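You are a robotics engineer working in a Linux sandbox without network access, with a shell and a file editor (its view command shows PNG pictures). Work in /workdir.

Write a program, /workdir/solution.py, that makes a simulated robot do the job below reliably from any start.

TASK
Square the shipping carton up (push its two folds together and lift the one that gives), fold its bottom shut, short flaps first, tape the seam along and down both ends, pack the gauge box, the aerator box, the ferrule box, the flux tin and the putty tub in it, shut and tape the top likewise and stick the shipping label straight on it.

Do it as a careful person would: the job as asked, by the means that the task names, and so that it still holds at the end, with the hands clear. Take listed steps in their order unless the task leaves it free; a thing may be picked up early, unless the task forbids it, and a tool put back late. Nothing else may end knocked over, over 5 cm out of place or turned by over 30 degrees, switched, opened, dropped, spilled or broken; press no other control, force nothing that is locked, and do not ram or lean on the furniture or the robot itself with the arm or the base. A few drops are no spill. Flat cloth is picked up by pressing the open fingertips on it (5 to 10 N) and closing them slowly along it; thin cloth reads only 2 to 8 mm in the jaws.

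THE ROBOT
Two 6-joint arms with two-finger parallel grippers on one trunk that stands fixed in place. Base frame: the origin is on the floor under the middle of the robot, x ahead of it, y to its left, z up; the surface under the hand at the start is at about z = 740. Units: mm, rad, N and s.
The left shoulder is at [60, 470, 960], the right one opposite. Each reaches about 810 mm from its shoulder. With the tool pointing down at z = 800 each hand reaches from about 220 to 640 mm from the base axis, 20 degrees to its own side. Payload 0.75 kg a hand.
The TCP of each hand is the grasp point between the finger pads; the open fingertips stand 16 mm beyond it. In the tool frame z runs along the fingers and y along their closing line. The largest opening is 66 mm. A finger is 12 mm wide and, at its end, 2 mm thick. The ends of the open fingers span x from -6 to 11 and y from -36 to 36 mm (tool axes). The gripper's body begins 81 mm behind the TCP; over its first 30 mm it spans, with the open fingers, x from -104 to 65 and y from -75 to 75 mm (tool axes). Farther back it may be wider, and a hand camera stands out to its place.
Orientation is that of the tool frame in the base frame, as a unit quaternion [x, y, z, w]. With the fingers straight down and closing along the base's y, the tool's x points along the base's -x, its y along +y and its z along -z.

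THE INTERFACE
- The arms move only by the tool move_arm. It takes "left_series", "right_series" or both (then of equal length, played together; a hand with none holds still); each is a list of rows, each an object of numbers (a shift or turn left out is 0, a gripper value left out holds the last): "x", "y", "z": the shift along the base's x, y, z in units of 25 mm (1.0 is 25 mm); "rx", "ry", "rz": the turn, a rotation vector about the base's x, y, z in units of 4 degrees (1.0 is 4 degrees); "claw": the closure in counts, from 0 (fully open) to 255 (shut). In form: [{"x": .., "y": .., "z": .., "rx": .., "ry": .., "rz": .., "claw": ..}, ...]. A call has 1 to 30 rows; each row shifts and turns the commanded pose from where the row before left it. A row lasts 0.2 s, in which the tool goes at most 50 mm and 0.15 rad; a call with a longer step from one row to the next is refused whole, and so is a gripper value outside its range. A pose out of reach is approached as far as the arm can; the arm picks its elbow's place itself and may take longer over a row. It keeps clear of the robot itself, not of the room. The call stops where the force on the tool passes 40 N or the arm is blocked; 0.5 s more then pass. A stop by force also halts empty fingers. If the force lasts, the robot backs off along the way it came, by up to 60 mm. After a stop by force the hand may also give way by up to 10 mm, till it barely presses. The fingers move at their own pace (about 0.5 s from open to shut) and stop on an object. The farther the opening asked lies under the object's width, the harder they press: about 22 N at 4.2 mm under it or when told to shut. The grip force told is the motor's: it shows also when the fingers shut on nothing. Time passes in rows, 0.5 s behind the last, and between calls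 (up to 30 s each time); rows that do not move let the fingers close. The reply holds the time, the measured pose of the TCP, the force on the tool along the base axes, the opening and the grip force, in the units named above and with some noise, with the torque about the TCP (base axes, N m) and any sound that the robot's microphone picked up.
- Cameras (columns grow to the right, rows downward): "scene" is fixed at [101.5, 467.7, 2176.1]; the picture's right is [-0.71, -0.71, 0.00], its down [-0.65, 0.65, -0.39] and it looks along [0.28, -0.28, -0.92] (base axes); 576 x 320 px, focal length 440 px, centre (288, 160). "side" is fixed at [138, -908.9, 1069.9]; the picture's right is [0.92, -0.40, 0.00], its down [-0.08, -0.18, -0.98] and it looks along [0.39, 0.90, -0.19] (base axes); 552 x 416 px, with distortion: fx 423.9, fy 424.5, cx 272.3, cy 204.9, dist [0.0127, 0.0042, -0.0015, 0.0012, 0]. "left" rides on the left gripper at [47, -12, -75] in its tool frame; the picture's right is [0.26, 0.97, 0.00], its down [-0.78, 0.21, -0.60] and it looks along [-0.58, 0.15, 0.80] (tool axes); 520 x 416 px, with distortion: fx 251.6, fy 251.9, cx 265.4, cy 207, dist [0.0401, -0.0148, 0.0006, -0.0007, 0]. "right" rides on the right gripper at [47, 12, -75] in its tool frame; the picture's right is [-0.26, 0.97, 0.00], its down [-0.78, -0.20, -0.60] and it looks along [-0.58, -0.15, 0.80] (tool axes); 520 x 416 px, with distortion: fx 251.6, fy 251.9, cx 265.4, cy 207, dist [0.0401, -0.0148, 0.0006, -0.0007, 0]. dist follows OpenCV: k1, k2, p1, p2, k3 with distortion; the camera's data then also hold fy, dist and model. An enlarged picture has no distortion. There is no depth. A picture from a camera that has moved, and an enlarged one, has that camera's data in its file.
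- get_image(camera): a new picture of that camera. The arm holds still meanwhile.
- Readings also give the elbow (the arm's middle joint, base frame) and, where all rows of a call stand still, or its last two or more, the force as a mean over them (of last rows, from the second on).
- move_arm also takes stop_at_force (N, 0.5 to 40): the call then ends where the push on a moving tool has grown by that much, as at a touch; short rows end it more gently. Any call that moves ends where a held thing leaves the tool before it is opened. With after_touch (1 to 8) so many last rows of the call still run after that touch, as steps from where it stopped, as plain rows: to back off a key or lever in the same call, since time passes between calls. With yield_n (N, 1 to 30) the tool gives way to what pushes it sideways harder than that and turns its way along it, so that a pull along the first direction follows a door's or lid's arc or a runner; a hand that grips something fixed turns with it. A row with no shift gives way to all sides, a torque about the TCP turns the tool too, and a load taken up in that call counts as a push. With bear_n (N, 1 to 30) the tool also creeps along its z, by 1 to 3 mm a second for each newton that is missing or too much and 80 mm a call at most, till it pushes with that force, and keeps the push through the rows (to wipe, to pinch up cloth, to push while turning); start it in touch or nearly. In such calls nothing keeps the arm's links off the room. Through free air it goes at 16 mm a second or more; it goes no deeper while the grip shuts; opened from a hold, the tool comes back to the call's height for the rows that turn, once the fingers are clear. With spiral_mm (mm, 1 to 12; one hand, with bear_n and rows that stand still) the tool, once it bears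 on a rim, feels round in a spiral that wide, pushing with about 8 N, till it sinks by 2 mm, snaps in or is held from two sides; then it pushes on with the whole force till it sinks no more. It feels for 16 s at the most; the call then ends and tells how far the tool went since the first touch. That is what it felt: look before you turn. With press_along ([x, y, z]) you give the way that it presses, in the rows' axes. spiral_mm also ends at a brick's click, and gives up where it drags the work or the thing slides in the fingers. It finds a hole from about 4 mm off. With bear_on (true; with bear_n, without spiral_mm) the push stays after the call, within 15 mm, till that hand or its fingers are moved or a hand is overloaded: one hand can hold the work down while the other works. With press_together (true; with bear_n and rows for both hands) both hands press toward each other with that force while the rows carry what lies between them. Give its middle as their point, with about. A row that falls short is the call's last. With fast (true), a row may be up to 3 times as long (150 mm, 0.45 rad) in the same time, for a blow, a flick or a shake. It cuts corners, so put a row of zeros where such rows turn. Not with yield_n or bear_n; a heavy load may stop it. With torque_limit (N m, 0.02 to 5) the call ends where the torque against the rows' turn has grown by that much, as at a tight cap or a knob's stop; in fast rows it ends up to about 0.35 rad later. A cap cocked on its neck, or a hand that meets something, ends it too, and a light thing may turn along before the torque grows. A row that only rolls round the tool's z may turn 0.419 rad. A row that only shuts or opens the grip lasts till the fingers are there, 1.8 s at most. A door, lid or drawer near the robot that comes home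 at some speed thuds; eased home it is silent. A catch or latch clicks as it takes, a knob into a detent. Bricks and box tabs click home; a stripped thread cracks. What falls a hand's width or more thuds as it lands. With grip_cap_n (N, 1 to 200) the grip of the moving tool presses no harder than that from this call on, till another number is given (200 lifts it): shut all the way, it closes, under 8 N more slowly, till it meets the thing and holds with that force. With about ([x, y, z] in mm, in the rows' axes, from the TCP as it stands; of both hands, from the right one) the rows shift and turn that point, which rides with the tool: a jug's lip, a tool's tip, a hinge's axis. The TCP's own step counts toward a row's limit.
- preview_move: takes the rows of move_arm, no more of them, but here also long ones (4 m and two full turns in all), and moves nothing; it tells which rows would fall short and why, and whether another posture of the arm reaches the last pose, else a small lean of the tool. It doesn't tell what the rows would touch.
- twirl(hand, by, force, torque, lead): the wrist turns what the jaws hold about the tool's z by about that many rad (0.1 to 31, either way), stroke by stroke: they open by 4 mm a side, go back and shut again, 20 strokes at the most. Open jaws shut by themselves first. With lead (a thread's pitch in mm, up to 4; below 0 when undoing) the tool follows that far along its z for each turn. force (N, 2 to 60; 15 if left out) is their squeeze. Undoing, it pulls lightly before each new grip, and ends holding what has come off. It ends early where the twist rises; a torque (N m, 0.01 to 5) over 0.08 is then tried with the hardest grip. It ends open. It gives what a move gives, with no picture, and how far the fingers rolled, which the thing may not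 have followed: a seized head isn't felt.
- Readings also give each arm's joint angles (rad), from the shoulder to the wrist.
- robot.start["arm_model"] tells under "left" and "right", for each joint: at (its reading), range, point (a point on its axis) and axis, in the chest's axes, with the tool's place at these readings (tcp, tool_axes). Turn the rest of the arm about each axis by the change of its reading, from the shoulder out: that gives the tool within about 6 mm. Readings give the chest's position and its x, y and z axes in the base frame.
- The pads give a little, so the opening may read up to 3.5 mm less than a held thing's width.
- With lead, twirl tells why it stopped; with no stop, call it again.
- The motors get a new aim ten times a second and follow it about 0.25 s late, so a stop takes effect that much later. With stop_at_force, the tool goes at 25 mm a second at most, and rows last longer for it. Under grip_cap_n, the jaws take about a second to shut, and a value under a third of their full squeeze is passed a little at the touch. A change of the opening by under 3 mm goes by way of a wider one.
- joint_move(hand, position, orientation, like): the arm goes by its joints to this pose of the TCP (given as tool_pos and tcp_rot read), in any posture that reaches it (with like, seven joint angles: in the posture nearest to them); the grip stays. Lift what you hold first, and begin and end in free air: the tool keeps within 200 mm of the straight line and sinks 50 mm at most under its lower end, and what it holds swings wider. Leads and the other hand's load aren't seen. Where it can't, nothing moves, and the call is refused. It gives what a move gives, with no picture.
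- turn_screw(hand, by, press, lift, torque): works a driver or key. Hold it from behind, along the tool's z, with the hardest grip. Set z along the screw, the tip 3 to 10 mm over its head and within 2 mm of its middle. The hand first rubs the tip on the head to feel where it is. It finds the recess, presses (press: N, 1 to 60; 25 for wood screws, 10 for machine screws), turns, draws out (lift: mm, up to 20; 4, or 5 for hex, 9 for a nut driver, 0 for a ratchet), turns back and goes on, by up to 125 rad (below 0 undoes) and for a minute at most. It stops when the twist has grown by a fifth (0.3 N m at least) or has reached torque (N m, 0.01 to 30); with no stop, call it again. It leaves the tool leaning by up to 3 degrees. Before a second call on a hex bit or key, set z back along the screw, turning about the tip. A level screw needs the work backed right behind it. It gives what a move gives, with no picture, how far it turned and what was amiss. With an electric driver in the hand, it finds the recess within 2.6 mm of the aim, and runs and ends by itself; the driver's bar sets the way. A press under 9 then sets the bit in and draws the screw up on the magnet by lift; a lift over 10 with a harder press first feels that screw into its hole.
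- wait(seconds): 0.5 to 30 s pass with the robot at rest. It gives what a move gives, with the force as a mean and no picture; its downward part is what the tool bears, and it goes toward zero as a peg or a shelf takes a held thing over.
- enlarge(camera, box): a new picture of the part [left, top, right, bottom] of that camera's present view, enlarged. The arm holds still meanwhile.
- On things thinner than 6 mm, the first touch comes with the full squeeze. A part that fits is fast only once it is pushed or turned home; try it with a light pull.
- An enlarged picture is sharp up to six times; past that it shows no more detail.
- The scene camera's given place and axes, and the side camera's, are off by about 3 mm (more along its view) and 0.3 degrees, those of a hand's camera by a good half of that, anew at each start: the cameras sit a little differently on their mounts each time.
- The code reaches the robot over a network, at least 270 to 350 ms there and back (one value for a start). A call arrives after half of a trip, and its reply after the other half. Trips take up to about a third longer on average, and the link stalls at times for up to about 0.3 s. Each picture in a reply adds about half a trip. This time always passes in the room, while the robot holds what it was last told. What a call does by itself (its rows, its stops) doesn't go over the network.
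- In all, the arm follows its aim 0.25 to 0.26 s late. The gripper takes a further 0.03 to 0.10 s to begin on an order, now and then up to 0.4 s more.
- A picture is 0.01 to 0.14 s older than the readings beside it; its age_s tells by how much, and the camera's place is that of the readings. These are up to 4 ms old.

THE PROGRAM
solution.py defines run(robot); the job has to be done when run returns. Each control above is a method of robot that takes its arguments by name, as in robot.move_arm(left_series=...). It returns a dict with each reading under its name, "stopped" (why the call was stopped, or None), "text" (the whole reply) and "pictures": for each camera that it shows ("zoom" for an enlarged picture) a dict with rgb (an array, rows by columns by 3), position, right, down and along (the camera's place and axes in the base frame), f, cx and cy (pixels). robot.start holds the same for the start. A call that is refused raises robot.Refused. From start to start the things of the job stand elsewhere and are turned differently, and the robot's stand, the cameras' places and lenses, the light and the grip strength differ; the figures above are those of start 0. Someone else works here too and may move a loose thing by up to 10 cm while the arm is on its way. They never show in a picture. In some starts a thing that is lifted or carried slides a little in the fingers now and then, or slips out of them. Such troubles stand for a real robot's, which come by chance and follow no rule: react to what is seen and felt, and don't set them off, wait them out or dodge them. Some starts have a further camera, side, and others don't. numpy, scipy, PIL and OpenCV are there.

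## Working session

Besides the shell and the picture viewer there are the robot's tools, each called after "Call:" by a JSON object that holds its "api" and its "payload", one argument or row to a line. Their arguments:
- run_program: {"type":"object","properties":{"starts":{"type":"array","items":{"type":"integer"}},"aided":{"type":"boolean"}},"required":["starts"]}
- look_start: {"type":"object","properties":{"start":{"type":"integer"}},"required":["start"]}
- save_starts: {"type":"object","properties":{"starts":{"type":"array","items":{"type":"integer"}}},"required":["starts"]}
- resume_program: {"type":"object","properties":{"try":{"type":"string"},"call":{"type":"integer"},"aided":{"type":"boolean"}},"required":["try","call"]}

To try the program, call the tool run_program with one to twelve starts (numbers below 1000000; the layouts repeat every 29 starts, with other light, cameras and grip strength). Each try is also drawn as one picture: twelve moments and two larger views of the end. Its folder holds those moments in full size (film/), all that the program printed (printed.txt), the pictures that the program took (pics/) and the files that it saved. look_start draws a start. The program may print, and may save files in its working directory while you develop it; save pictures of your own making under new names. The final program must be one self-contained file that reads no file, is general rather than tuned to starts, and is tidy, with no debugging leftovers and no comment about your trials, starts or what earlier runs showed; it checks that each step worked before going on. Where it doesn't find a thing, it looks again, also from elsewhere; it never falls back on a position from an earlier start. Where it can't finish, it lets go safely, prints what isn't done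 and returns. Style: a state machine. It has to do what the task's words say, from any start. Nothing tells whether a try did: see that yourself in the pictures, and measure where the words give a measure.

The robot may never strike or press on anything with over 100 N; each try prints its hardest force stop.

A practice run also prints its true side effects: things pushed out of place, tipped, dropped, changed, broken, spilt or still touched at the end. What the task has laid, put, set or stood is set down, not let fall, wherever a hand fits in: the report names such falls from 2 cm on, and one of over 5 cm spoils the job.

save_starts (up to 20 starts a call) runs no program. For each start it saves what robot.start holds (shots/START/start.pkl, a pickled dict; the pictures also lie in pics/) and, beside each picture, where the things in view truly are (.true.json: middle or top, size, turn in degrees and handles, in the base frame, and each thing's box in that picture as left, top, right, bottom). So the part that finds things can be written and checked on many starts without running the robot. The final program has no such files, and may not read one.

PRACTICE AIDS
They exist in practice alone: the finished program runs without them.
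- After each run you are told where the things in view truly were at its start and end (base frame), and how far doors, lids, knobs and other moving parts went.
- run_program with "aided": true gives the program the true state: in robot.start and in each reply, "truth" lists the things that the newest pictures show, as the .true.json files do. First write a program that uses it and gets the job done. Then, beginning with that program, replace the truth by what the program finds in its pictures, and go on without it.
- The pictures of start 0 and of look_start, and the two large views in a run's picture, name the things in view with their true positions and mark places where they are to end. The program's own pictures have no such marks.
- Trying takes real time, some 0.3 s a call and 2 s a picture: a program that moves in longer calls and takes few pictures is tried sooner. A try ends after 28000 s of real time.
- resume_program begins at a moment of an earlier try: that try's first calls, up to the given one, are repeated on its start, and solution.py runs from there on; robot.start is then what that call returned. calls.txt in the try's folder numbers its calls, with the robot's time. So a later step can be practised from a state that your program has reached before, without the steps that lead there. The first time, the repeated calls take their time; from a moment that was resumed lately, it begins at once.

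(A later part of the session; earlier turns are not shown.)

View /workdir/m.png

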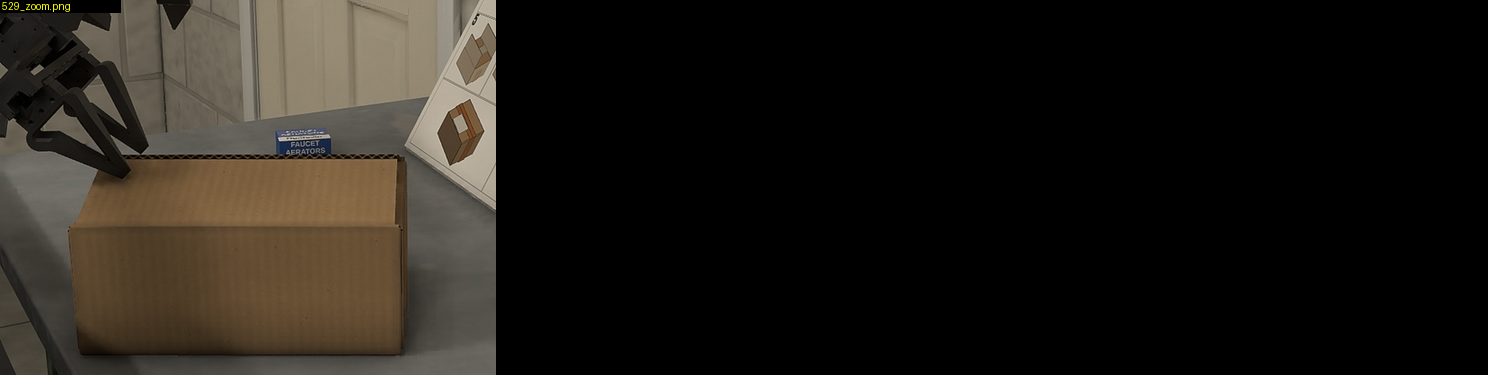

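```bash
cd /workdir && ls && wc -l fin/*.py
```

```text
__pycache__
cal.pkl
data
dry.py
dryr.py
exp
fin
last.sh
m.png
m0.png
m1.png
m2.png
mk.sh
mk2.sh
mont.py
pics
runs
shots
solution.py
src
start0
t1.py
t10.py
t11.py
t12.py
t13.py
t14.py
t15.py
t16.py
t17.py
t18.py
t2.py
t3.py
t4.py
t5.py
t6.py
t7.py
t8.py
t9.py
t_look.py
tl.py
  124 fin/a_base.py
   99 fin/b_kin.py
  264 fin/c_rig.py
   34 fin/d_things.py
   44 fin/dev.py
  108 fin/k_tape.py
  673 total
```

```bash
cd /workdir && cat fin/a_base.py fin/b_kin.py
```

```text
import copy
import itertools
import math
from collections import namedtuple

import cv2
import numpy as np
from scipy.ndimage import map_coordinates
from scipy.optimize import least_squares
from scipy.spatial.transform import Rotation

# ---------------------------------------------------------------- geometry (mm, degrees, N)

TABLE = 740.0
SIDES = LEFT, RIGHT = 'left', 'right'
SIGN = {LEFT: 1.0, RIGHT: -1.0}
X, Y, Z = np.eye(3)
ZERO = np.zeros(3)
TIP = 16.0 * Z

# Where a hand is to be, the force it is to push with there, and its opening (None: as it is).
Pose = namedtuple('Pose', 'p R push gap', defaults=(ZERO, None))
Box = namedtuple('Box', 'centre R half')


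class Trouble(Exception):
    """A step did not go as planned."""


def vec(*a):
    return np.array(a, float)


def norm(v):
    return float(np.linalg.norm(v))


def unit(v):
    return np.asarray(v, float) / norm(v)


def sin(deg):
    return math.sin(math.radians(deg))


def cos(deg):
    return math.cos(math.radians(deg))


def heading(deg):
    return vec(cos(deg), sin(deg), 0)


def bearing(v):
    return math.degrees(math.atan2(v[1], v[0]))


def wrap(deg, period=360):
    return (deg + period / 2) % period - period / 2


def level(p, z):
    return vec(p[0], p[1], z)


def spin(w):
    """The rotation by the vector w (rad)."""
    return cv2.Rodrigues(np.asarray(w, float))[0]


def rot(axis, deg):
    return spin(unit(axis) * math.radians(deg))


def turn_between(A, B):
    """The rotation vector (rad) that takes A to B."""
    return Rotation.from_matrix(B @ A.T).as_rotvec()


def angle(A, B):
    return math.degrees(math.acos(np.clip((np.trace(B @ A.T) - 1) / 2, -1, 1)))


def aim(z, y=None, x=None):
    """The tool's orientation with the fingers along z and the closing line near y, or its x near x."""
    z = unit(z)
    x = unit(np.cross(np.cross(z, x) if y is None else y, z))
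    return np.column_stack([x, np.cross(z, x), z])


def lean(way, dip):
    """Fingers pointing along a level direction and down by dip, closing level, the camera below."""
    return aim(way * cos(dip) - Z * sin(dip), x=-way * sin(dip) - Z * cos(dip))


def touch(point, R, tip=TIP, push=ZERO, gap=None):
    """The pose that brings a point of the tool to a point of the room."""
    return Pose(point - R @ np.asarray(tip, float), R, push, gap)


def shifted(pose, by):
    return Pose(pose.p + by, pose.R, ZERO, pose.gap)


def blend(a, b, t, point=ZERO):
    """The pose at t on the way from a to b, on which the given point of the tool goes straight."""
    R = spin(turn_between(a.R, b.R) * t) @ a.R
    p = (a.p + a.R @ point) * (1 - t) + (b.p + b.R @ point) * t - R @ point
    return Pose(p, R, a.push * (1 - t) + b.push * t, b.gap)


def upright(centre, yaw, size):
    return Box(np.asarray(centre, float), rot(Z, yaw), np.asarray(size, float) / 2)


def corners(box):
    return box.centre + (np.array(list(itertools.product((-1, 1), repeat=3))) * box.half) @ box.R.T


def distance(points, box):
    """Signed distance of points from a box."""
    q = np.abs((points - box.centre) @ box.R) - box.half
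    return np.linalg.norm(np.maximum(q, 0), axis=-1) + np.minimum(q.max(-1), 0)


# ---------------------------------------------------------------- the arm's shape and joints (rad)

UPPER, UPPER_BEND, FORE, HAND = 305.9, 0.1974, 300.0, 199.7
Q_MIN = vec(-3.054, -1.815, 0.035, -3.054, -1.833, -3.054)
Q_MAX = vec(3.054, 1.222, 3.107, 3.054, 2.199, 3.054)
TRUNK = upright((0, 0, 410), 0, (310, 1200, 820))
# Balls (x, y, z, radius) that fill a finger, from its pad outward, and the rest of the hand.
FINGER_BALLS = np.array([[2.5, 1, 10, 6], [1, 2, -12, 13], [0, 4, -46, 25]], float)
HAND_BALLS = np.array([[x, y, -85, 17] for x in (-14, 14) for y in (-58, -29, 0, 29, 58)]
                      + [[0, 0, -125, 35], [0, 0, -165, 35], [0, 0, -200, 42],
                         [-55, 0, -107, 27], [-86, 0, -107, 27], [47, 0, -78, 22]], float)


def shoulder(h):
    return vec(60, 470 * SIGN[h], 960)


def about_y(a):
    c, s = math.cos(a), math.sin(a)
    return np.array([[c, 0, s], [0, 1, 0], [-s, 0, c]])


def about_z(a):
    c, s = math.cos(a), math.sin(a)
    return np.array([[c, -s, 0], [s, c, 0], [0, 0, 1]])


def forward(h, q):
    """The TCP, the tool's orientation, the joints' axes and a point on each of them."""
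    m, s = -SIGN[h], shoulder(h)
    A = about_z(m * q[0])
    elbow = s + A @ about_y(q[1] + UPPER_BEND)[:, 2] * UPPER
    B = A @ about_y(q[1] + q[2])
    wrist = elbow + B[:, 2] * FORE
    C = B @ about_z(m * q[3])
    R = C @ about_y(q[4]) @ about_z(m * q[5])
    axes = np.array([m * Z, A[:, 1], A[:, 1], m * B[:, 2], C[:, 1], m * R[:, 2]])
    return wrist + R[:, 2] * HAND, R, axes, np.array([s, s, elbow, wrist, wrist, wrist])


def postures(h, pose):
    """The two sets of joint angles for a pose; the arm is stretched where the pose is too far."""
    m = -SIGN[h]
    w = pose.p - pose.R[:, 2] * HAND - shoulder(h)
    d = min(max(norm(w), 60), UPPER + FORE - 0.5)
    yaw, slope = math.atan2(w[1], w[0]), math.atan2(math.hypot(w[0], w[1]), w[2])
    upper = slope - math.acos((d * d + UPPER ** 2 - FORE ** 2) / (2 * d * UPPER))
    fore = slope + math.acos((d * d + FORE ** 2 - UPPER ** 2) / (2 * d * FORE))
    W = (about_z(yaw) @ about_y(fore)).T @ pose.R
    return [vec(m * yaw, upper - UPPER_BEND, fore - upper + UPPER_BEND, m * math.atan2(k * W[1, 2], k * W[0, 2]),
                k * math.acos(min(max(W[2, 2], -1), 1)), m * math.atan2(k * W[2, 1], -k * W[2, 0])) for k in (1, -1)]


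def posture_near(h, pose, q):
    return min((q + wrap(k - q, 2 * math.pi) for k in postures(h, pose)), key=lambda k: np.abs(k - q).sum())


def slack(q):
    """How far a posture is from the joints' ends, a stretched elbow and a straight wrist."""
    return min((q - Q_MIN).min(), (Q_MAX - q).min(), abs(q[4]) - 0.1, q[2] - 0.45)


def trace(h, poses, q):
    """The postures, from one near q on, that lead the hand through the poses."""
    found = [posture_near(h, poses[0], q)]
    for a, b in zip(poses, poses[1:]):
        n = 1 + int(max(norm(b.p - a.p) / 40, angle(a.R, b.R) / 10))
        for i in range(1, n + 1):
            found.append(posture_near(h, b if i == n else blend(a, b, i / n), found[-1]))
    return found


def ease(way):
    """The least slack along a list of postures; below zero where the arm cannot follow it."""
    swing = np.abs(np.diff(way, axis=0)).max(initial=0)
    return min(min(map(slack, way)), 0.9 - swing)


def hand_balls(pose, gap, held=()):
    fingers = [(FINGER_BALLS + vec(0, gap / 2, 0, 0)) * vec(1, side, 1, 1) for side in (1, -1)]
    balls = np.vstack([*fingers, HAND_BALLS, *held])
    return np.column_stack([pose.p + balls[:, :3] @ pose.R.T, balls[:, 3]])


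def arm_balls(h, q, gap, held=()):
    p, R, _, joints = forward(h, q)
    forearm = [[*(joints[2] * t + joints[3] * (1 - t)), 38] for t in (0.2, 0.4, 0.6, 0.8, 1.0)]
    return np.vstack([hand_balls(Pose(p, R), gap, held), forearm])


def clearance(balls, boxes, others=None):
    """The least distance of balls from boxes and from other balls."""
    least = min([(distance(balls[:, :3], box) - balls[:, 3]).min() for box in boxes], default=1000.0)
    if others is not None:
        apart = np.linalg.norm(balls[:, None, :3] - others[:, :3], axis=2) - balls[:, 3:] - others[:, 3]
        least = min(least, apart.min())
    return least
```

```bash
cd /workdir && cat fin/c_rig.py fin/d_things.py
```

```text
# ---------------------------------------------------------------- moving the arms

LAG = np.radians([0.3, 0.6, 0.5, 0.22, 0.18, 0.28])   # by which friction keeps each joint behind its aim
STIFFNESS = vec(70, 220, 220, 35, 65, 12) * 1000      # N mm / rad
SAG = (3.6, 4.0, 5.0)                                 # weight of upper arm, forearm and hand that the motors leave
OPEN = 66.0


class Arm:
    """One arm: what it reads, how far that is off, and what it was last told."""

    def __init__(self, side, reply):
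        self.side = side
        self.error = np.zeros(12)   # of the joints' readings (degrees), the tool's place and the shoulder's place
        self.let_go()
        self.read(reply)
        self.gap = self.width
        self.restart()

    def let_go(self):
        self.point, self.weight, self.held = TIP, 0.0, ()

    def read(self, reply):
        h = self.side
        self.joints = np.array(reply[h + '_joint angles'], float)[[0, 1, 3, 4, 5, 6]]
        self.reading = Pose(np.array(reply[h + '_tool_pos'], float),
                            Rotation.from_quat(reply[h + '_tcp_rot']).as_matrix())
        self.width = reply[h + '_gripper_width']

    def correct(self, pose, joints, error=None):
        """The true pose of something that rides on the hand, from the pose read for it."""
        error = self.error if error is None else error
        p0, R0 = forward(self.side, joints)[:2]
        p1, R1 = forward(self.side, joints + np.radians(error[:6]))[:2]
        D = R1 @ R0.T
        return Pose(p1 + R1 @ error[6:9] + error[9:] + D @ (pose.p - p0), D @ pose.R)

    def pose(self):
        return self.correct(self.reading, self.joints)

    def miss(self):
        """From where the tool's working point is to where it should be."""
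        now = self.pose()
        return self.goal.p - now.p + (self.goal.R - now.R) @ self.point

    def restart(self):
        """The robot has made the measured pose the commanded one."""
        self.told, self.goal = self.reading, self.pose()
        self.q = self.joints + np.radians(self.error[:6])
        self.trim, self.play = np.zeros(3), np.zeros(6)

    def balls(self, q=None):
        return arm_balls(self.side, self.q if q is None else q, self.gap, self.held)

    def command(self, pose):
        """The pose to ask for so that the soft arm gets to this one and pushes as wanted."""
        aimed = pose.p + self.trim - pose.R @ self.error[6:9] - self.error[9:]
        q = posture_near(self.side, Pose(aimed, pose.R), self.q)
        self.play = np.clip(self.play + (q - self.q) / math.radians(0.4), -1, 1)
        self.q = q
        p, R, axes, joints = forward(self.side, q)
        torque = np.cross(axes, p + R @ self.point - joints) @ pose.push
        loads = [((joints[1] + joints[2]) / 2, SAG[0], 2), ((joints[2] + joints[3]) / 2, SAG[1], 3),
                 (joints[3] + 90 * R[:, 2], SAG[2], 6), (p + R @ self.point / 2, self.weight, 6)]
        for centre, weight, n in loads:
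            torque[:n] += np.cross(axes[:n], centre - joints[:n])[:, 2] * weight
        return Pose(*forward(self.side, q - np.radians(self.error[:6]) + LAG * self.play + torque / STIFFNESS)[:2])

    def row(self, pose):
        """The next row of move_arm on the way to a pose."""
        want = self.command(pose)
        shift, turn = want.p - self.told.p, turn_between(self.told.R, want.R)
        shift *= min(1, 49 / (norm(shift) + 1e-9))
        turn *= min(1, 0.148 / (norm(turn) + 1e-9))
        self.told, self.goal = Pose(self.told.p + shift, spin(turn) @ self.told.R), pose
        row = dict(zip(('x', 'y', 'z', 'rx', 'ry', 'rz'), map(float, [*shift / 25, *np.degrees(turn) / 4])))
        if pose.gap is not None and abs(pose.gap - self.gap) > 3:
            row['claw'], self.gap = claw(pose.gap), pose.gap
        return row


def claw(gap):
    return round(255 * (1 - min(max(gap, 0), OPEN) / OPEN))


class Rig:
    """Both arms and the cameras; `room` holds the boxes that free moves keep away from."""

    def __init__(self, robot):
        self.robot = robot
        self.arm = {h: Arm(h, robot.start) for h in SIDES}
        self.room = {'trunk': TRUNK, 'table': upright((600, 0, TABLE - 200), 0, (800, 1500, 400))}
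        self.heard = []

    def call(self, name, **arguments):
        reply = getattr(self.robot, name)(**arguments)
        for arm in self.arm.values():
            if arm.side + '_tool_pos' in reply:
                arm.read(reply)
        self.heard += [line[7:] for line in reply['text'].split('\n') if line.startswith('heard')]
        return reply

    def send(self, series):
        """Plays rows; says why they were cut short, if they were."""
        for i in range(0, len(next(iter(series.values()))), 30):
            reply = self.call('move_arm', **{h + '_series': rows[i:i + 30] for h, rows in series.items()})
            why = reply['stopped'] or ('out of reach' if 'out of reach' in reply['text'] else None)
            if why:
                idle = {h: arm.goal for h, arm in self.arm.items() if h not in series and norm(arm.goal.push) > 0}
                for h, arm in self.arm.items():
                    if reply['stopped'] or h in series:
                        arm.restart()
                if idle and reply['stopped']:
                    self.move(idle)
                return why
        return None

    def move(self, paths, step=35, turn=7, still=0, must=True):
        """Leads each hand through its poses, the two in step, by at most step mm and turn degrees a row."""
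        paths = {h: [path] if isinstance(path, Pose) else path for h, path in paths.items()}
        series = {h: [] for h in paths}
        for i in range(max(map(len, paths.values()))):
            legs = {h: (self.arm[h].goal, path[min(i, len(path) - 1)], self.arm[h].gap) for h, path in paths.items()}
            n = max(1, *(math.ceil(max((norm(b.p - a.p) + 1.5 * norm(b.push - a.push)) / step, angle(a.R, b.R) / turn))
                         for a, b, _ in legs.values()))
            for h, (a, b, gap) in legs.items():
                stages = 0 if b.gap is None else max(1, int(abs(b.gap - gap) / 5))
                for k in range(1, n + 1):
                    opening = gap + (b.gap - gap) * (k * stages // n) / stages if stages else None
                    series[h].append(self.arm[h].row(blend(a, b, k / n, self.arm[h].point)._replace(gap=opening)))
        why = self.send({h: rows + [{}] * still for h, rows in series.items()})
        if why and must:
            raise Trouble('a move was cut short: ' + why[:90])
        return not why

    def go(self, h, *poses, **pace):
        return self.move({h: list(poses)}, **pace)

    def shift(self, h, by, **pace):
        return self.go(h, shifted(self.arm[h].goal, by), **pace)

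    def settle(self, *hands, rounds=2, within=1.5):
        """Takes out what the free hands are still off their aim."""
        for _ in range(rounds):
            off = [h for h in hands if norm(self.arm[h].miss()) > within]
            if not off:
                return
            for h in off:
                self.nudge(h, self.arm[h].miss())
            self.move({h: self.arm[h].goal for h in off}, still=1)

    def nudge(self, h, by):
        trim = self.arm[h].trim + by
        self.arm[h].trim = trim * min(1, 30 / (norm(trim) + 1e-9))

    def follow(self, paths, **pace):
        """Like move, but makes up after each pose for what the work has held the hands back by."""
        before = {h: self.arm[h].trim for h in paths}
        for i in range(max(map(len, paths.values()))):
            poses = {h: path[min(i, len(path) - 1)] for h, path in paths.items()}
            if not self.move(poses, must=False, **pace):
                self.move(poses, **pace)
            for h in paths:
                self.nudge(h, 0.6 * self.arm[h].miss())
        for h in paths:
            self.arm[h].trim = before[h]

    def grip(self, gaps):
        """Opens or shuts resting hands; a gap of zero grips hard."""
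        for h, gap in gaps.items():
            self.arm[h].gap = gap
        self.send({h: [{'claw': claw(gap)}, {}, {}] for h, gap in gaps.items()})

    def wait(self, seconds):
        self.call('wait', seconds=seconds)

    def obstacles(self, but=()):
        return [box for name, box in self.room.items() if name not in but]

    def rate(self, h, poses, but=None):
        """The best posture to begin the poses in, and a mark for them that is above zero if they can be done."""
        best = None
        for q in postures(h, poses[0]):
            way = trace(h, poses, q)
            mark = min(ease(way), 0.3)
            if but is not None and mark > 0:
                gap = OPEN if poses[0].gap is None else poses[0].gap
                balls = np.vstack([arm_balls(h, k, gap, self.arm[h].held) for k in way])
                mark = min(mark, clearance(balls, self.obstacles(but)) / 60)
            mark *= 1 - 0.03 * np.abs(q - self.arm[h].q).sum() * np.sign(mark)
            if best is None or mark > best[0]:
                best = mark, q
        return best

    def enter(self, h, *plans, but=None):
        """Goes through free air to the first pose of the best plan, and tells which that is."""
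        marks = [self.rate(h, plan, but) for plan in plans]
        i = max(range(len(plans)), key=lambda k: marks[k][0])
        if marks[i][0] < -0.08:
            raise Trouble(f'the {h} arm has no good way to do the next move')
        self.travel(h, marks[i][1], plans[i][0].gap)
        return i

    def routes(self, h, q):
        """Lists of postures from the present one to q, the shorter ones first."""
        def raised(k, by):
            p, R = forward(h, k)[:2]
            inward = unit(level(shoulder(h) - p, 0))
            for back in (0, 40, 80, 120):
                high = posture_near(h, Pose(p + by * Z + back * inward, R), k)
                if high[2] > 0.5 and np.abs(high - k).max() < 1.2 and (np.clip(high, Q_MIN, Q_MAX) == high).all():
                    return high
            return k - vec(0, by / 450, 0, 0, 0, 0)

        now = self.arm[h].q
        yield [now, q]
        for a, b in sorted(itertools.product((0, 70, 150, 250), repeat=2), key=sum)[1:]:
            yield [now, raised(now, a), raised(q, b), q]
        for a, yaw in itertools.product((70, 150), ((now[0] + q[0]) / 2, 0.2)):
            start, end = raised(now, a), raised(q, a)
            yield [now, start, vec(yaw, -0.6, 1.9, *start[3:]), vec(yaw, -0.6, 1.9, *end[3:]), end, q]

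    def travel(self, h, q, gap=None):
        """Takes the arm to a posture by a way that keeps clear of the room and of the other arm."""
        arm, other, boxes = self.arm[h], self.arm[LEFT if h == RIGHT else RIGHT].balls(), self.obstacles()
        ends = [clearance(arm.balls(k), boxes, other) for k in (arm.q, q)]
        best = None
        for route in self.routes(h, q):
            way = [a + (b - a) * t for a, b in zip(route, route[1:])
                   for t in np.linspace(0, 1, 1 + math.ceil(max(np.abs(b - a)[:3].max() / 0.07, np.abs(b - a).max() / 0.1)))[1:]]
            room = [clearance(arm.balls(k), boxes, other) - min(25, ends[0] + 4 * i, ends[1] + 4 * (len(way) - 1 - i))
                    for i, k in enumerate(way)]
            if best is None or min(room, default=0) > best[0]:
                best = min(room, default=0), way
            if best[0] > -3:
                break
        if best[0] < -20:
            raise Trouble(f'no free way for the {h} arm')
        arm.trim = np.zeros(3)
        poses = [Pose(p + R @ arm.error[6:9] + arm.error[9:], R) for p, R, _, _ in (forward(h, k) for k in best[1] or [q])]
        poses[-1] = poses[-1]._replace(gap=gap)
        arrived = self.go(h, *poses, step=48, turn=8.4, must=False)
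        if not arrived or np.abs(arm.joints - q).max() > 0.5:
            self.jump(h, poses[-1], q)

    def jump(self, h, pose, q):
        """Lets the robot itself find the way to a posture."""
        arm = self.arm[h]
        arm.q = q
        want = arm.command(pose)
        try:
            reply = self.call('joint_move', hand=h, position=want.p.tolist(), like=np.insert(q, 2, 0).tolist(),
                              orientation=Rotation.from_matrix(want.R).as_quat().tolist())
        except self.robot.Refused as refusal:
            arm.q = arm.joints + np.radians(arm.error[:6])
            raise Trouble(f'the {h} arm cannot get there: {refusal}')
        arm.told, arm.goal = want, pose
        if reply['stopped']:
            for each in self.arm.values():
                each.restart()
            raise Trouble('a move was cut short: ' + reply['stopped'][:90])
        self.go(h, pose)


# ---------------------------------------------------------------- the things of the job

LONG, SHORT, WALL, FLAP, BOARD = 240.0, 170.0, 101.0, 85.0, 3.5
END_HINGE, SIDE_HINGE = 116.5, 83.0      # of the short and the long flaps, from the carton's middle
RIM_ON_FLAPS, RIM_ON_BOTTOM = TABLE + 186.5, TABLE + 103.3
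LABEL = vec(114, 76, 0.4)
ROLLER = vec(235, -33.5, 0)              # from the middle of the gun's handle, which points along x
# Balls that fill the gun, from its roller.
GUN_BALLS = np.array([[0, 0, w, 13] for w in (-16, 0, 16)] + [[-30, 15, w, 18] for w in (-12, 12)]
                     + [[-105 + 28 * cos(a), 59.5 + 28 * sin(a), 0, 28] for a in range(0, 360, 45)]
                     + [[s, 33.5, 0, 16] for s in range(-290, -160, 30)], float)


class Frame:
    """A place with a heading: u runs along it, v to the left of it."""

    def __init__(self, origin, yaw):
        self.origin, self.yaw = np.asarray(origin, float), float(yaw)
        self.u, self.v = heading(yaw), heading(yaw + 90)

    def at(self, i, j, z=0.0):
        return self.origin + i * self.u + j * self.v + z * Z

    def of(self, p):
        return rot(Z, -self.yaw) @ (p - self.origin)

    def toward(self, other, t):
        return Frame(self.origin + t * (other.origin - self.origin), self.yaw + t * wrap(other.yaw - self.yaw))

    def apart(self, other, lever=120):
        """By how much a point at the lever's end differs between two frames."""
        return norm(self.origin - other.origin) + lever * abs(math.radians(wrap(self.yaw - other.yaw)))
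```

```bash
cd /workdir && cat fin/k_tape.py fin/dev.py exp/e23.py
```

```text
# ---------------------------------------------------------------- taping

class Taping:
    """The right hand runs the gun up one end, along the seam and down the other; the left holds the carton."""

    DIP, GRIP = 48, 40   # the fingers' slant to the handle, and their place on it

    def __init__(self, rig, eye):
        self.rig, self.eye, self.arm = rig, eye, rig.arm[RIGHT]
        self.home = None      # where the gun lay
        self.in_hand = None   # its axes in the tool's

    def grasps(self, gun, along):
        """Ways down to the handle and up again."""
        grasp = Pose(gun.at(along, 0, -2), aim(gun.u * cos(self.DIP) - Z * sin(self.DIP), x=gun.u), ZERO, OPEN)
        return [[shifted(grasp, 180 * Z + aside * gun.v), shifted(grasp, 75 * Z + 0.4 * aside * gun.v),
                 shifted(grasp, 45 * Z), grasp] for aside in (0, -40, 40, -80, 80)]

    def take(self):
        rig = self.rig
        for _ in range(4):
            gun = self.eye.gun()
            plans = self.grasps(gun, self.GRIP)
            i = rig.enter(RIGHT, *plans)
            rig.go(RIGHT, plans[i][1], step=20)
            seen = self.eye.gun(close=True)
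            if seen.apart(gun) < 30:
                break
        else:
            raise Trouble('the tape gun does not keep its place')
        self.home = self.home or seen
        high, low, over, grasp = self.grasps(seen, self.GRIP)[i]
        rig.go(RIGHT, over, step=15)
        rig.settle(RIGHT)
        rig.go(RIGHT, grasp, step=10)
        rig.settle(RIGHT)
        rig.grip({RIGHT: 0})
        if not 17 < self.arm.width < 28:
            rig.grip({RIGHT: OPEN})
            rig.go(RIGHT, over, high)
            raise Trouble('the fingers missed the handle of the tape gun')
        rig.room.pop('gun', None)
        self.arm.weight = 2.5
        rig.go(RIGHT, *[pose._replace(gap=None) for pose in (over, low, high)], step=15, still=3)
        self.measure()

    def measure(self):
        """Finds how the gun sits in the fingers."""
        if self.arm.width < 15:
            raise Trouble('the tape gun has left the fingers')
        self.arm.point, self.in_hand = self.eye.held_gun()
        self.arm.held = (np.column_stack([self.arm.point + GUN_BALLS[:, :3] @ self.in_hand.T, GUN_BALLS[:, 3]]),)

    def put_back(self):
        rig = self.rig
        self.measure()
        along = float((-self.arm.point @ self.in_hand + ROLLER)[0])
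        plans = [[pose._replace(gap=None) for pose in plan] for plan in self.grasps(self.home, along)]
        self.arm.point = TIP
        high, low, over, grasp = plans[rig.enter(RIGHT, *plans)]
        rig.go(RIGHT, low, over, step=15)
        rig.settle(RIGHT)
        self.arm.weight = 0.0
        rig.go(RIGHT, shifted(grasp, 1 * Z), step=6, still=1)
        rig.grip({RIGHT: OPEN})
        self.arm.let_go()
        rig.go(RIGHT, over, low, high, step=20)
        self.eye.gun()

    def roller(self, top, s, z, slant, along=0.0, down=0.0):
        """The pose with the roller s along the stroke and z over the carton's top, pushing as given."""
        nose = rot(top.v, slant) @ -Z
        R = np.column_stack([nose, np.cross(-top.v, nose), -top.v]) @ self.in_hand.T
        return touch(top.at(-s, 0, z), R, self.arm.point, -along * top.u - down * Z)

    def roll(self, top, steps):
        """Goes through the steps and makes up after each for what the roller is off along the free axes."""
        for free, *step in steps:
            self.rig.go(RIGHT, self.roller(top, *step), step=5, turn=3)
            miss = rot(Z, -top.yaw) @ self.arm.miss()
            self.rig.nudge(RIGHT, 0.7 * rot(Z, top.yaw) @ (miss * [axis in free for axis in 'uvz']))

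    def stroke(self, carton):
        rig, top = self.rig, Frame(carton.at(0, 0, BOARD), carton.yaw)
        start = [self.roller(top, *k) for k in ((-165, 50, -25), (-165, -30, -15), (-148, -52, -3))]
        rig.enter(RIGHT, start + [self.roller(top, *k) for k in ((-116, 12, -17), (146, 10, -50), (132, -42, -58))])
        rig.go(RIGHT, *start[1:], step=15)
        rig.settle(RIGHT, rounds=3)
        rig.heard.clear()
        self.roll(top, [('vz', -130, -52, -3, 4), ('vz', -130, -51, -3, 4), ('vz', -130, -30, -7, 4),
                        ('vz', -130, -10, -12, 4), ('v', -127, 6, -15, 3, 2), ('v', -116, 12, -17, 2, 6),
                        ('uv', -80, 12, -18, 2, 7), ('uv', -50, 12, -20, 2, 7), ('uv', -25, 12, -22, 2, 7)])
        held = rig.arm[LEFT].goal
        aside = touch(top.at(-15, 66), lean(heading(top.yaw - 70), 50) @ rot(Z, -45), (5, 0, 16), -16 * Z, 0)
        rig.go(LEFT, shifted(held, 30 * Z), shifted(aside, 45 * Z - 30 * top.u), shifted(aside, 20 * Z), step=15)
        rig.settle(LEFT)
        rig.go(LEFT, aside, step=8, still=1)
        self.roll(top, [('uv', 20, 12, -28, 2, 7), ('uv', 65, 12, -34, 2, 7), ('uv', 105, 12, -40, 2, 7),
                        ('uv', 122, 12, -45, 2, 5), ('uv', 146, 10, -50, 3), ('v', 146, -10, -56, 1, 3),
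                        ('v', 132, -10, -58, -3, 3), ('v', 132, -27, -58, -4, 3), ('v', 132, -42, -58, -4, 3)])
        whole = 'rip' in rig.heard and 'snap' not in rig.heard
        self.roll(top, [('uvz', 175, -45, -50), ('uvz', 190, 0, -45)])
        rig.go(RIGHT, self.roller(top, 150, 70, -30), step=15)
        rig.go(RIGHT, shifted(self.roller(top, 60, 90, -30), -120 * top.v))
        rig.go(LEFT, shifted(aside, 40 * Z), shifted(aside, 120 * Z + 80 * top.v), step=20)
        return whole


# ---------------------------------------------------------------- DEV
import pickle, traceback
np.set_printoptions(suppress=True, linewidth=200, precision=2)
CAL15 = {'left': [-.2, -.4, .4, 1.4, -.2, 4.4, 0, -1.3, -.7, 3.8, 2, .8], 'right': [1.3, -.2, -.6, -2.2, -1.4, 2.9, 1.3, -.6, -.1, -4.1, -.1, -4.2]}
TRUTH = {}; COUNT = [0]; MARKS = {}; CAMS = {}
_call = Rig.call
def call(self, name, **k):
    COUNT[0] += 1; r = _call(self, name, **k)
    for t in r.get('truth') or []: TRUTH[t['name']] = t
    if name == 'get_image': CAMS[k['camera']] = r['pictures'][k['camera']]
    s = f"== {COUNT[0]} {name} " + (str(len(next(iter(k.values())))) + ' ' + ''.join(h[0] for h in k) if name == 'move_arm' else k.get('camera', ''))
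    if 'left_tool_pos' in r:
        s += f" t{r['t']}"
        for h, a in self.arm.items():
            if h + '_series' in k or k.get('hand') == h: s += f"\n   {h[0]} p{(a.pose().p + a.pose().R @ a.point).round()} miss{a.miss().round()} r{angle(a.pose().R, a.goal.R):.0f} trim{a.trim.round()} F{np.round(r[h + '_contact_force'])} push{a.goal.push.round()} w{a.width} q{a.joints}"
        s += ''.join('\n   !! ' + l[:200] for l in r['text'].split('\n') if l.startswith(('heard', 'stopped')) or 'reach' in l or 'body' in l)
    open('log.txt', 'a').write(s + '\n'); return r
Rig.call = call
def flaps():
    ab = lambda k: ''.join(w[0] for w in k.split()[2:4])
    return ' '.join(f"{ab(k)}={t['now']:.0f}" for k, t in sorted(TRUTH.items()) if 'now' in t and abs(t['now']) > .9 and ab(k) not in ('bw', 'rw')) + ' ' + str([TRUTH.get('shipping carton', {}).get(k) for k in ('centre', 'yaw', 'tilt')])
def note(*a): s = ' '.join(map(str, a)); print(f'[{COUNT[0]}]', s); open('log.txt', 'a').write('## ' + s + '\n')
def peek(rig, P, w=200, cam='side'):
    if cam not in rig.robot.start.get('pictures', {cam: 0}) and cam not in CAMS and not RESUMED: cam = 'scene'; w = w * .6
    if cam not in CAMS: rig.call('get_image', camera=cam)
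    c = CAMS[cam]; H, W = c['rgb'].shape[:2]; d = P - np.array(c['position']); x = c['cx'] + c['f'] * (d @ c['right']) / (d @ c['along']); y = c['cy'] + c['f'] * (d @ c['down']) / (d @ c['along']); hh = w * H / W
    x = min(max(x - w / 2, 0), W - w); y = min(max(y - hh / 2, 0), H - hh); rig.call('enlarge', camera=cam, box=[float(x), float(y), float(x + w), float(y + hh)]); note('peek', flaps())
RESUMED = False
class TrueEye:
    def __init__(self, rig): self.rig = rig
    def look(self, cam='scene'): self.rig.call('get_image', camera=cam)
    def gun(self, close=False):
        self.look(RIGHT if close else 'scene'); t = TRUTH['red tape gun']; f = Frame(t['handles'][0], t['yaw']); self.rig.room['gun'] = upright(t['centre'], t['yaw'], t['size']); note('gun', t['centre'], t['yaw']); return f
    def held_gun(self):
        self.look(RIGHT); t = TRUTH['red tape gun']; now = self.rig.arm[RIGHT].pose()
        if t['tilt'] > 40: return self.last
        G = rot(Z, t['yaw']) @ rot(Y, t['tilt']); self.last = now.R.T @ (np.array(t['centre']) + G @ vec(141.5, -50.5, 0) - now.p), now.R.T @ G; return self.last
    def carton(self):
        self.look(); t = TRUTH['shipping carton']; f = Frame(t['centre'], wrap(t['yaw'], 180)); note('carton', flaps()); return Frame(f.at(0, 81.5, 50.5), f.yaw)
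    def label(self, close=False):
        self.look(RIGHT if close else 'scene'); t = TRUTH['shipping label']; return Frame(t['centre'], wrap(t['yaw'] + 90, 180))
def mark(name, **state):
    MARKS[name] = pickle.dumps({k: ({h: a.__dict__ for h, a in v.arm.items()}, v.room) if isinstance(v, Rig) else v for k, v in state.items()} | {'count': COUNT[0]}); pickle.dump(MARKS, open('marks.pkl', 'wb')); note('MARK', name)
_roll = Taping.roll
def roll(self, top, steps):
    for s in steps:
        _roll(self, top, [s]); p = self.arm.pose(); note(s[1:], top.of(p.p + p.R @ self.arm.point).round() * vec(-1, 1, 1), self.arm.trim.round(), self.rig.heard[-2:], self.arm.width)
    peek(self.rig, p.p + p.R @ self.arm.point, 150)
Taping.roll = roll
def run(robot):
    global RESUMED
    RESUMED = True; COUNT[0] = 462; robot.start = robot.wait(seconds=.5); COUNT[0] += 1; rig = Rig(robot); eye = TrueEye(rig)
    for h, a in rig.arm.items(): a.error = np.array(CAL15[h]); a.restart()
    rig.move({h: shifted(rig.arm[h].goal, 90 * Z) for h in SIDES})
    for h, a in rig.arm.items(): rig.jump(h, a.goal, a.q)
    c = eye.carton(); rig.room['carton'] = upright(c.at(0, 0, -22), c.yaw, (240, 170, 162)); tape = Taping(rig, eye); tape.take()
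    H = lambda z, F=0: touch(c.at(-85, 0, z), lean(c.u, 45), (9, 0, 16), -F * Z, OPEN)
    rig.enter(LEFT, [H(100), H(0)]); rig.go(LEFT, H(70)); rig.settle(LEFT); rig.go(LEFT, H(30, 4), H(3.5, 14), step=8, still=1); c = eye.carton()
    note('whole', tape.stroke(c)); rig.go(LEFT, shifted(rig.arm[LEFT].goal, 150 * Y + 50 * Z)); tape.put_back(); peek(rig, c.origin, 150, 'scene'); peek(rig, c.origin, 220); mark('taped', rig=rig)
```

```bash
cd /workdir && sed -i "s/    c = eye.carton(); rig.room\['carton'\]/    TRUTH.setdefault('red tape gun', {'centre':[457,-481,769],'size':[307,125,58],'yaw':10,'tilt':0,'handles':[[367,-513,769]]})\n    c = eye.carton(); rig.room['carton']/" exp/e23.py && cat exp/e23.py | head -12 && ./mk2.sh exp/e23.py && cat last.sh mk2.sh
```

```text
_roll = Taping.roll
def roll(self, top, steps):
    for s in steps:
        _roll(self, top, [s]); p = self.arm.pose(); note(s[1:], top.of(p.p + p.R @ self.arm.point).round() * vec(-1, 1, 1), self.arm.trim.round(), self.rig.heard[-2:], self.arm.width)
    peek(self.rig, p.p + p.R @ self.arm.point, 150)
Taping.roll = roll
def run(robot):
    global RESUMED
    RESUMED = True; COUNT[0] = 462; robot.start = robot.wait(seconds=.5); COUNT[0] += 1; rig = Rig(robot); eye = TrueEye(rig)
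    for h, a in rig.arm.items(): a.error = np.array(CAL15[h]); a.restart()
    rig.move({h: shifted(rig.arm[h].goal, 90 * Z) for h in SIDES})
    for h, a in rig.arm.items(): rig.jump(h, a.goal, a.q)
#!/bin/bash
# usage: last.sh cols scale [pattern]
cd /workdir; rm -f m.png; d=$(ls -d runs/* | tail -1); echo $d; date
[ -z "$NOP" ] && cut -c1-230 $d/printed.txt
f=$(ls $d/pics/*.png | grep -v '/000_' | grep -E "${3:-.}" | tail -${4:-30}); echo $f | sed "s#$d/pics/##g"; python3 mont.py $1 $2 $f
#!/bin/bash
cd /workdir; cat fin/[a-y]_*.py fin/dev.py "$@" > solution.py; python3 -m py_compile solution.py
```

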